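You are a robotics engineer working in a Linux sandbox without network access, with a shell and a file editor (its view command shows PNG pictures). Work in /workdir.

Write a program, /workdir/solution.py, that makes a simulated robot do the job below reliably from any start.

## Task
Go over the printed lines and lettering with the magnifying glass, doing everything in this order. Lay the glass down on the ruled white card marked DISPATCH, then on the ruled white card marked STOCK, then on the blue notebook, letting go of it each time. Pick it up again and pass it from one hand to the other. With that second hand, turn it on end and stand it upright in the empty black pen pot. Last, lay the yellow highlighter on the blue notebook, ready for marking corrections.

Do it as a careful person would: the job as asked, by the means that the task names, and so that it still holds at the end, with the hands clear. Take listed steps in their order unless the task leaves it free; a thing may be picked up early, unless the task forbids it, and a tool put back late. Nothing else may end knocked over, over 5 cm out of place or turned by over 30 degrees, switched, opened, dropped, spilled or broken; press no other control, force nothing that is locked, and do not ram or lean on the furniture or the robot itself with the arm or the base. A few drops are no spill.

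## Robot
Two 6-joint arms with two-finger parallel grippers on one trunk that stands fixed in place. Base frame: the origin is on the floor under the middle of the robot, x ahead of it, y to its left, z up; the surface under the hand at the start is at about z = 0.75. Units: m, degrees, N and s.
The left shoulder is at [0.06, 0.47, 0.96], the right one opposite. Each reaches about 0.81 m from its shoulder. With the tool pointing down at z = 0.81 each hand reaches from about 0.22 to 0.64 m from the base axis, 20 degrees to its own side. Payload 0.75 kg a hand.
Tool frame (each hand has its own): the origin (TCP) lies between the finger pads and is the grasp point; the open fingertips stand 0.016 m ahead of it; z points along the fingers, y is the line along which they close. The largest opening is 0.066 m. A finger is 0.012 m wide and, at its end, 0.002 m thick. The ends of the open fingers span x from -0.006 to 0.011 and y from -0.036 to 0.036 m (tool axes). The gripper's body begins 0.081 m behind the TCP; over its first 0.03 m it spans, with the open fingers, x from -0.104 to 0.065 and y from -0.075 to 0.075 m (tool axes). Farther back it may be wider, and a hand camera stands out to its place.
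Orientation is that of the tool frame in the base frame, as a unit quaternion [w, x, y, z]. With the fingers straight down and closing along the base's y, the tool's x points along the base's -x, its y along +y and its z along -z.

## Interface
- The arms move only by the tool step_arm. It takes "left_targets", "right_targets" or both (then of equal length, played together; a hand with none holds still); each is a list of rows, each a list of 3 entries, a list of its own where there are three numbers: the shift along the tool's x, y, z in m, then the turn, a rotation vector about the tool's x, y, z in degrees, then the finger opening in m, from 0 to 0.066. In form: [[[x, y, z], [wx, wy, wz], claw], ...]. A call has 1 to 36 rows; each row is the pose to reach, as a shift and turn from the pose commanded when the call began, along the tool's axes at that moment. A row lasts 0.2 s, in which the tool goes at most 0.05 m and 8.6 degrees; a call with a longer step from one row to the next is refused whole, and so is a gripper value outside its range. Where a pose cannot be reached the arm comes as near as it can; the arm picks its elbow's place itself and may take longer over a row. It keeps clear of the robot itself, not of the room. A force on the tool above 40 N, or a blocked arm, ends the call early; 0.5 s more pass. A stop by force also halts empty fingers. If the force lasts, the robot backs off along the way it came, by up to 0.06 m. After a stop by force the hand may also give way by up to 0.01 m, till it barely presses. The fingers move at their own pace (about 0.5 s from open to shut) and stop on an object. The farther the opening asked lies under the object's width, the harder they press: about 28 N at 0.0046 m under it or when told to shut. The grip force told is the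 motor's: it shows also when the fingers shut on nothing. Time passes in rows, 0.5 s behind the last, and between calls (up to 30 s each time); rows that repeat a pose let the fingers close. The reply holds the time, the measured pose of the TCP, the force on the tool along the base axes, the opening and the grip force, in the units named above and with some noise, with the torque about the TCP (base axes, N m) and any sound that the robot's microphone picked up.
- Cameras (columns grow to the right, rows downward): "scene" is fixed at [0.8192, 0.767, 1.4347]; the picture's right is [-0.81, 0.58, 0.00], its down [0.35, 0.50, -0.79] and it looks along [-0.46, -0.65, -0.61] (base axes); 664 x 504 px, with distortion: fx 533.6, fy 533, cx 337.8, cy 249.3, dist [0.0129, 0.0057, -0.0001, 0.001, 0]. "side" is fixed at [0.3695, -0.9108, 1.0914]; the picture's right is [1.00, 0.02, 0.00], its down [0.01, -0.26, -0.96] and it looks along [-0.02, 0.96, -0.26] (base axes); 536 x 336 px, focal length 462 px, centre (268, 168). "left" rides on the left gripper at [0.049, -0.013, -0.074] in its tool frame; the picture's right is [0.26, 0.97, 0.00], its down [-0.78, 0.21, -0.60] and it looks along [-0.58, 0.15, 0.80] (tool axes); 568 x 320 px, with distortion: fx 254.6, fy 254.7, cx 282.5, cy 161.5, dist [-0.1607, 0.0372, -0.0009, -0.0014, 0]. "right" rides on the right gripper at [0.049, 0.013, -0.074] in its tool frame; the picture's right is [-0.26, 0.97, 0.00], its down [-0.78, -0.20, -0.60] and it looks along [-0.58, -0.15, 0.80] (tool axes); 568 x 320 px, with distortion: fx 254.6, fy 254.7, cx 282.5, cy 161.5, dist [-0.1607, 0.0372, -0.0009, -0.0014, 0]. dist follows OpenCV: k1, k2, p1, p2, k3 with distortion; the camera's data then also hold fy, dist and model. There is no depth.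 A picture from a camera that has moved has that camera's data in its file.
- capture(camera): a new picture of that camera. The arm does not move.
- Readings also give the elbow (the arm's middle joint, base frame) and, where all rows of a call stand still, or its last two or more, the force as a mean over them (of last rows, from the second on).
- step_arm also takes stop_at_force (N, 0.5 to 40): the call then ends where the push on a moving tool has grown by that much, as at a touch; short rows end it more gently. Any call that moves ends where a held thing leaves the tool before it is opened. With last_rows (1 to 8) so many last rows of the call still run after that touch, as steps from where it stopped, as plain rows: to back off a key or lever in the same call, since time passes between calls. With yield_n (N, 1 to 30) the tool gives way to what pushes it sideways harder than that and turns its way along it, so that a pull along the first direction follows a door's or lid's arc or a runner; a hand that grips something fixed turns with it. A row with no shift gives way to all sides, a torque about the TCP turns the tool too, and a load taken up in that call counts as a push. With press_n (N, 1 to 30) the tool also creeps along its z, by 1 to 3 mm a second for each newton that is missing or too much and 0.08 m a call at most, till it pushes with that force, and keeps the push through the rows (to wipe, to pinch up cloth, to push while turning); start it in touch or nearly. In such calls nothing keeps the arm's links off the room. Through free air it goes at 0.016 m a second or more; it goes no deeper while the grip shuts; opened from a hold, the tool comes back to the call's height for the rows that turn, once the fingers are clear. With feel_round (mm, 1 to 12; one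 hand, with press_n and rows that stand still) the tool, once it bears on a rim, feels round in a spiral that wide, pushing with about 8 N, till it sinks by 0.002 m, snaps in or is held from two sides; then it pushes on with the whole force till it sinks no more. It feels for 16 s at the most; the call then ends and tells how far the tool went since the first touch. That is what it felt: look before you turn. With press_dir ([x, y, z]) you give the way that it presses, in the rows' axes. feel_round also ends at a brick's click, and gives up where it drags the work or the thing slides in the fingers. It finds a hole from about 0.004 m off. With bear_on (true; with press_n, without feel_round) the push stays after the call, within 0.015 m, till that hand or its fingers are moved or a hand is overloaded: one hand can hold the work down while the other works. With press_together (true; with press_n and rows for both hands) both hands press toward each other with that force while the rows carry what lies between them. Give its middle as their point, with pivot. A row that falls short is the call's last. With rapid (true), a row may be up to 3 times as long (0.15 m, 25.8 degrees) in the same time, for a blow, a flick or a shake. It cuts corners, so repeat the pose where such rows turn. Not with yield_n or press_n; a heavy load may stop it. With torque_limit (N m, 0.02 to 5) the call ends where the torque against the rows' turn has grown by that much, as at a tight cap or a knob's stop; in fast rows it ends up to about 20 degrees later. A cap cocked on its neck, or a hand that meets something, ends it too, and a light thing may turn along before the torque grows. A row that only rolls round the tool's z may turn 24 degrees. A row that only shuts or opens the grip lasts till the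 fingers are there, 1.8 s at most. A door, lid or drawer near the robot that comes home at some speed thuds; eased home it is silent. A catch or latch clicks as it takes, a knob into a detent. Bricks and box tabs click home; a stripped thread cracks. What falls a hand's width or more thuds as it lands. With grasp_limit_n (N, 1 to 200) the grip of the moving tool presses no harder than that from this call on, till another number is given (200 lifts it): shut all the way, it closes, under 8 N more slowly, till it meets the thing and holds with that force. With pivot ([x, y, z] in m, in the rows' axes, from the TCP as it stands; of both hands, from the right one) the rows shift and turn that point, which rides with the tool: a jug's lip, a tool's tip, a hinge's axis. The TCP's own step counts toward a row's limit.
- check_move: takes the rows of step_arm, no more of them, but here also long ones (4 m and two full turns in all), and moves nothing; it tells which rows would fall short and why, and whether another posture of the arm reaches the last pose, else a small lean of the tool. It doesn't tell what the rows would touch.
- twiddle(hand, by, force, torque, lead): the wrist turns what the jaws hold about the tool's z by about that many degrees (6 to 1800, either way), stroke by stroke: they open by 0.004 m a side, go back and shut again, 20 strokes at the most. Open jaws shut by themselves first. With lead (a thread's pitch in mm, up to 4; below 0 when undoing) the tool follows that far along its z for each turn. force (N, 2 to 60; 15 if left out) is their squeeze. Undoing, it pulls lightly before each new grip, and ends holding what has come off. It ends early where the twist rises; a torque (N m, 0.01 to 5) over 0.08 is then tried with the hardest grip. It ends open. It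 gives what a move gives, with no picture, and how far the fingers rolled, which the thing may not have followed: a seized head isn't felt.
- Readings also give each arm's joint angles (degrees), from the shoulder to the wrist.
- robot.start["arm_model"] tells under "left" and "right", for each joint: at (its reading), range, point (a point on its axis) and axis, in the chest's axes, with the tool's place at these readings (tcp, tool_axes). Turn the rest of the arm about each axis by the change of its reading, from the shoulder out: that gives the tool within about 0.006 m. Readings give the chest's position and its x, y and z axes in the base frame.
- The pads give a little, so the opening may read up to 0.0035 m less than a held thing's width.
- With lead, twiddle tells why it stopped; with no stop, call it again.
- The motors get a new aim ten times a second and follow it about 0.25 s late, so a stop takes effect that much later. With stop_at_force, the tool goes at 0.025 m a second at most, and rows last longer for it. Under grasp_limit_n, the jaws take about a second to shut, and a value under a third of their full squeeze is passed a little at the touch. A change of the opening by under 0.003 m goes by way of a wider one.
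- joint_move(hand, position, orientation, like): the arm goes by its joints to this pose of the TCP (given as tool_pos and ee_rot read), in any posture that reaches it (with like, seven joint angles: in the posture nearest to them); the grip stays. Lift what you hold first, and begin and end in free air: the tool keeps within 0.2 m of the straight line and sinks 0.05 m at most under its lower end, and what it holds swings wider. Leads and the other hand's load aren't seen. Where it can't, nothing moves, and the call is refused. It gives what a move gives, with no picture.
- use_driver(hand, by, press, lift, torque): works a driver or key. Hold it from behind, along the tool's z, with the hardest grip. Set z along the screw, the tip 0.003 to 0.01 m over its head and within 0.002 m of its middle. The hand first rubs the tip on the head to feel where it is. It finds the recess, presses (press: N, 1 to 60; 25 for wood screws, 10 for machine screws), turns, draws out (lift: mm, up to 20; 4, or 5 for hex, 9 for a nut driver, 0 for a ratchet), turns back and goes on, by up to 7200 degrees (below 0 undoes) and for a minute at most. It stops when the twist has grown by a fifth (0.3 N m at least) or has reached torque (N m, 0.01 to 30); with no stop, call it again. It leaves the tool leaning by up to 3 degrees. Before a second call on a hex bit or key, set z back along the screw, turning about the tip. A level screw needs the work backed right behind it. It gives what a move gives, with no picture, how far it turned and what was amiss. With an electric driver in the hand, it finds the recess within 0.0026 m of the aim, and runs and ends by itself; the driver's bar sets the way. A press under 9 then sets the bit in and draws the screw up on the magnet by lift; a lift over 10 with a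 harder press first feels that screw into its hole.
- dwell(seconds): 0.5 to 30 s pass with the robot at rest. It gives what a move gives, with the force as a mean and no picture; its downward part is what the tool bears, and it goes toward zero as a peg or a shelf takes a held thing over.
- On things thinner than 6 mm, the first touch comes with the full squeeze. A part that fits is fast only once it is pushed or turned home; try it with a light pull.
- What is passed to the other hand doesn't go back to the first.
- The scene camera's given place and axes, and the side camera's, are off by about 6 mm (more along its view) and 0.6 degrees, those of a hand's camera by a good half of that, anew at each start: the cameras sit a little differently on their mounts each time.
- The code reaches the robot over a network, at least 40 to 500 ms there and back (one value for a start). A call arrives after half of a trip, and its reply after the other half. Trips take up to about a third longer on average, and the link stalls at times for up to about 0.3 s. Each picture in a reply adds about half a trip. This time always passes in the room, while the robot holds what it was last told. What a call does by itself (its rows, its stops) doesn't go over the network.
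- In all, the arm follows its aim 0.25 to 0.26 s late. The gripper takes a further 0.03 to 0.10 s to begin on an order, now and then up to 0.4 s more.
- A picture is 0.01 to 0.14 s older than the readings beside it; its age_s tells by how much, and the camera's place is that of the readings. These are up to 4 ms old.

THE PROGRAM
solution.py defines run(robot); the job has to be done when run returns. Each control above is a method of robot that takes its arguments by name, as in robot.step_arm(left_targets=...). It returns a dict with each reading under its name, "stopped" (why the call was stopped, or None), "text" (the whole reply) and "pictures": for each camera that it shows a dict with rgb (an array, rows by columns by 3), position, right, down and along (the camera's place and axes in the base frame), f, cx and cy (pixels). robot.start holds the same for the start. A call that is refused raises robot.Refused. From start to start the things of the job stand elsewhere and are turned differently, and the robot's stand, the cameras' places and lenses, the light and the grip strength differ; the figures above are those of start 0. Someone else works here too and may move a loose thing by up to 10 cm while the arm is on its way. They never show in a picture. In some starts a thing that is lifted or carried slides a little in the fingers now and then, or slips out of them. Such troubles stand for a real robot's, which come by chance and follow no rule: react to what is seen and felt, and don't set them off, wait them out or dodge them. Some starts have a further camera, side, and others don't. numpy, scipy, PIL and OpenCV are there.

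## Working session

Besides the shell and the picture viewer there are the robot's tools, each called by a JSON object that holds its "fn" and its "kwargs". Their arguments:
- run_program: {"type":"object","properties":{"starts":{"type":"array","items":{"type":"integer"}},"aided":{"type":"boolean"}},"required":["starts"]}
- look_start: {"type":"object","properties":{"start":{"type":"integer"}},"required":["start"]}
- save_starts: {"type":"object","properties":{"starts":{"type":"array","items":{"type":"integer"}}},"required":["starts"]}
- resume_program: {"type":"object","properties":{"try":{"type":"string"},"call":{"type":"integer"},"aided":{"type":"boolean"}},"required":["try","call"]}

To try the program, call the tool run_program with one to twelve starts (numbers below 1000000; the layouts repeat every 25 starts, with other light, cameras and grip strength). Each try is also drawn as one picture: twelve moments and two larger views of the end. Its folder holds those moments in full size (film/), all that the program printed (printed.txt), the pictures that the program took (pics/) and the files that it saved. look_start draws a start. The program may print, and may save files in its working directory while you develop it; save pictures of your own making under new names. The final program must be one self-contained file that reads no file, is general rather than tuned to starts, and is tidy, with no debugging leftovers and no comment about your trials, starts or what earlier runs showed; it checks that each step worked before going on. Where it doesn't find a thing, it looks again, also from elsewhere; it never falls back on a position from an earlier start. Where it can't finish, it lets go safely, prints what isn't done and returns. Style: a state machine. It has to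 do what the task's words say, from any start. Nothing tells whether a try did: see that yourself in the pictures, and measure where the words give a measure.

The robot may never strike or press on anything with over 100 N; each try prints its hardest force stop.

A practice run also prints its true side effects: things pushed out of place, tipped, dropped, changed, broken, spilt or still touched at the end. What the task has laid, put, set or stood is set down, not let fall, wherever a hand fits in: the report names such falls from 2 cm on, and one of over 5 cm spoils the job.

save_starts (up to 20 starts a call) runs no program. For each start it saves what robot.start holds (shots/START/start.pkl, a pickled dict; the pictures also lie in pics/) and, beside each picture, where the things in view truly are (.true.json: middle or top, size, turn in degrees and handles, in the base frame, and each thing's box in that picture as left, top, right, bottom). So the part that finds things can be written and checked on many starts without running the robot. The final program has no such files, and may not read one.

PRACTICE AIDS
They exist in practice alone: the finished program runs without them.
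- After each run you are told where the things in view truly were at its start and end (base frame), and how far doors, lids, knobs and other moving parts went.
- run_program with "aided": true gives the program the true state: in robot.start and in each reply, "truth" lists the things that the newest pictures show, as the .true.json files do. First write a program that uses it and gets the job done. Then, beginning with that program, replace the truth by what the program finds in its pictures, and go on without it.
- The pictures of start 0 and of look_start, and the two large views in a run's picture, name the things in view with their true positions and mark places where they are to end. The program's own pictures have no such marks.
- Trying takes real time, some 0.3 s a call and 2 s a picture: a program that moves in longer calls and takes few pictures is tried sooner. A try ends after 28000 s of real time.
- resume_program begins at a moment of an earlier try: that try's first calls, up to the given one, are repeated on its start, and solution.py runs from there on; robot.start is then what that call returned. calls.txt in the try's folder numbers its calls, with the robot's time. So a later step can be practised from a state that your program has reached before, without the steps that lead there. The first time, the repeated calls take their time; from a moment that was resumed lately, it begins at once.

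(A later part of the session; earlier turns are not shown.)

View /workdir/view/s037c.png

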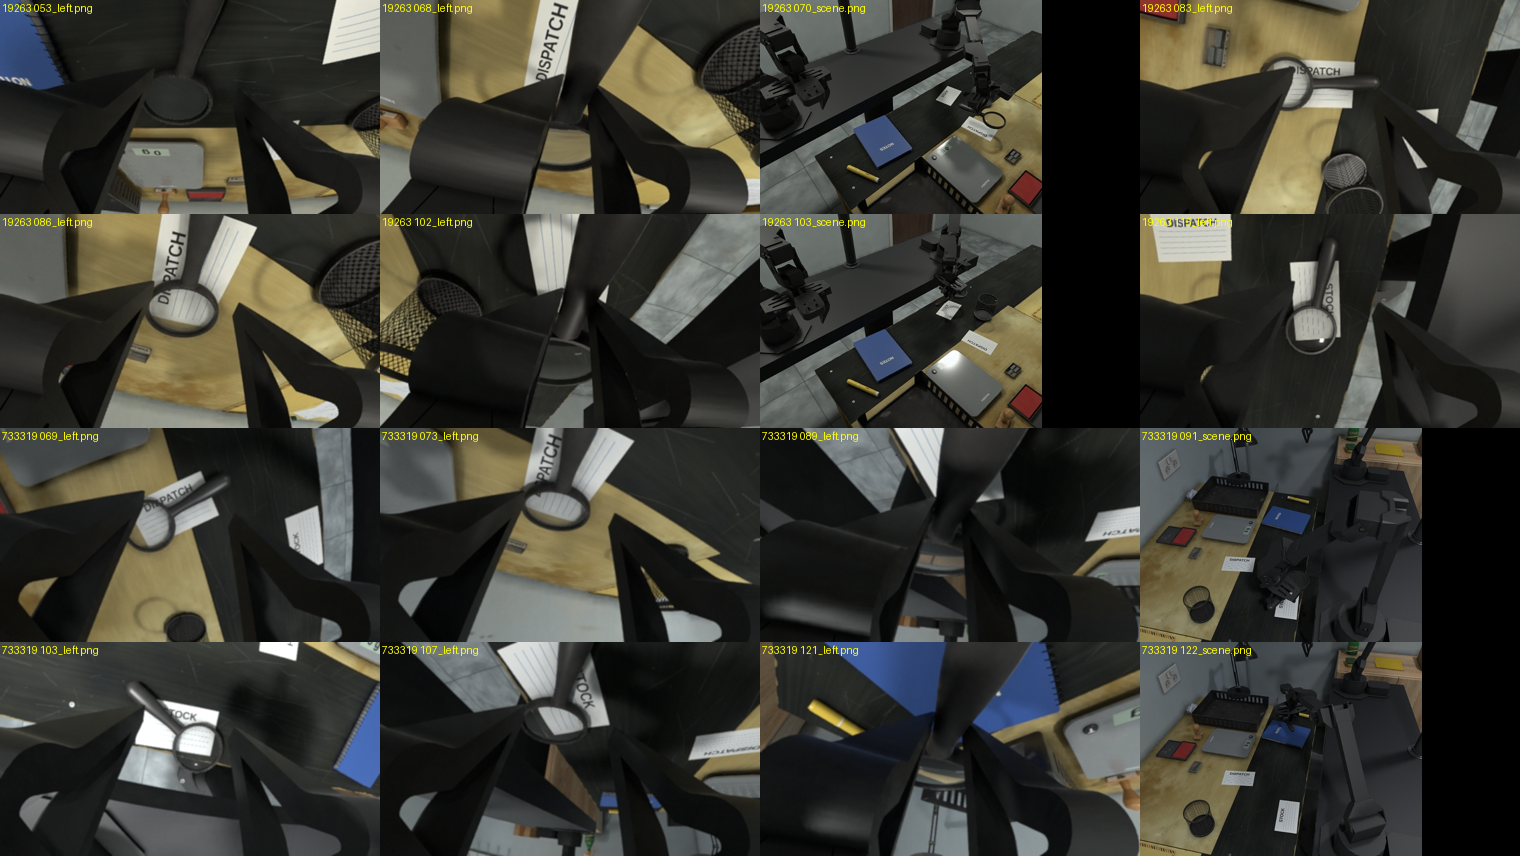

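View /workdir/view/s037d.png

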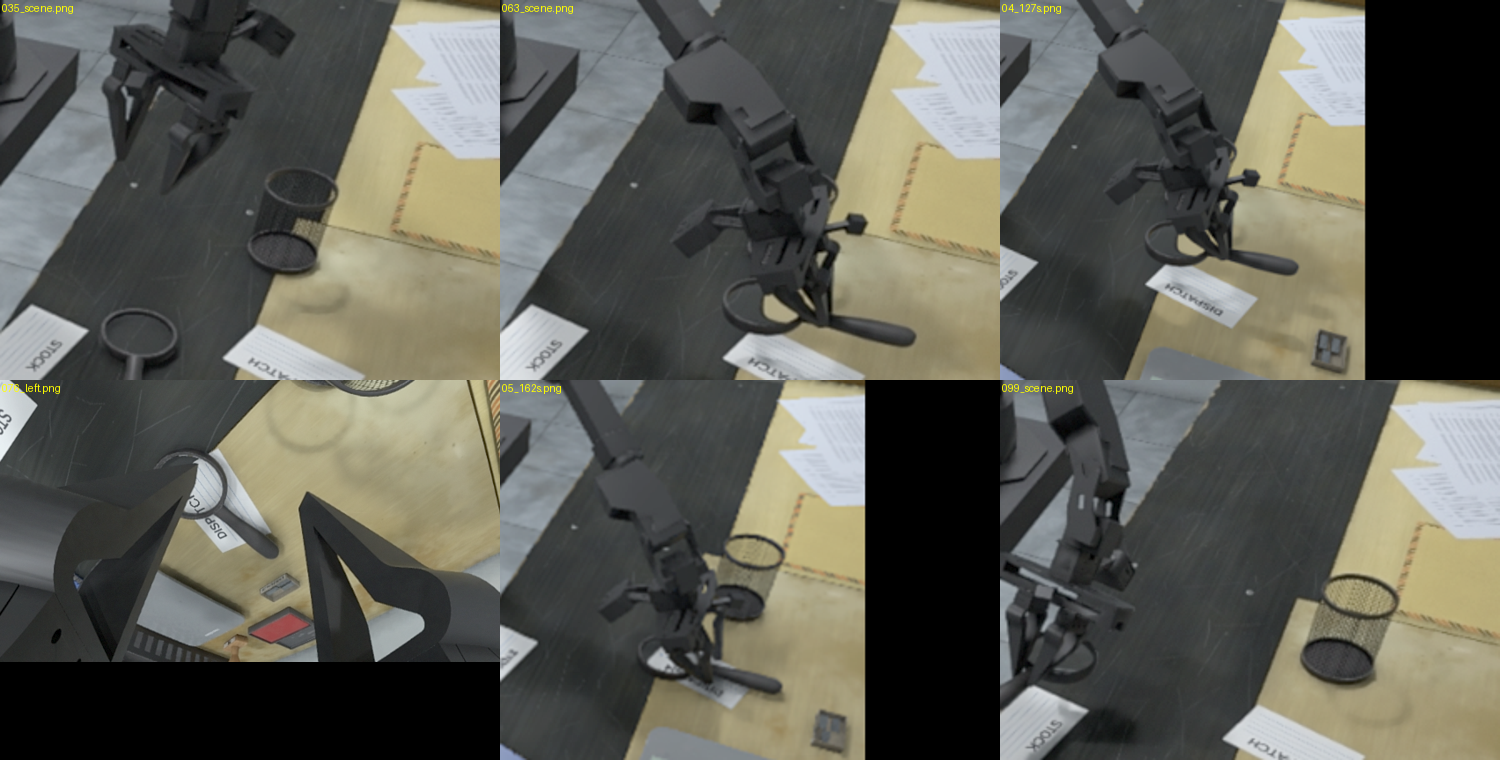

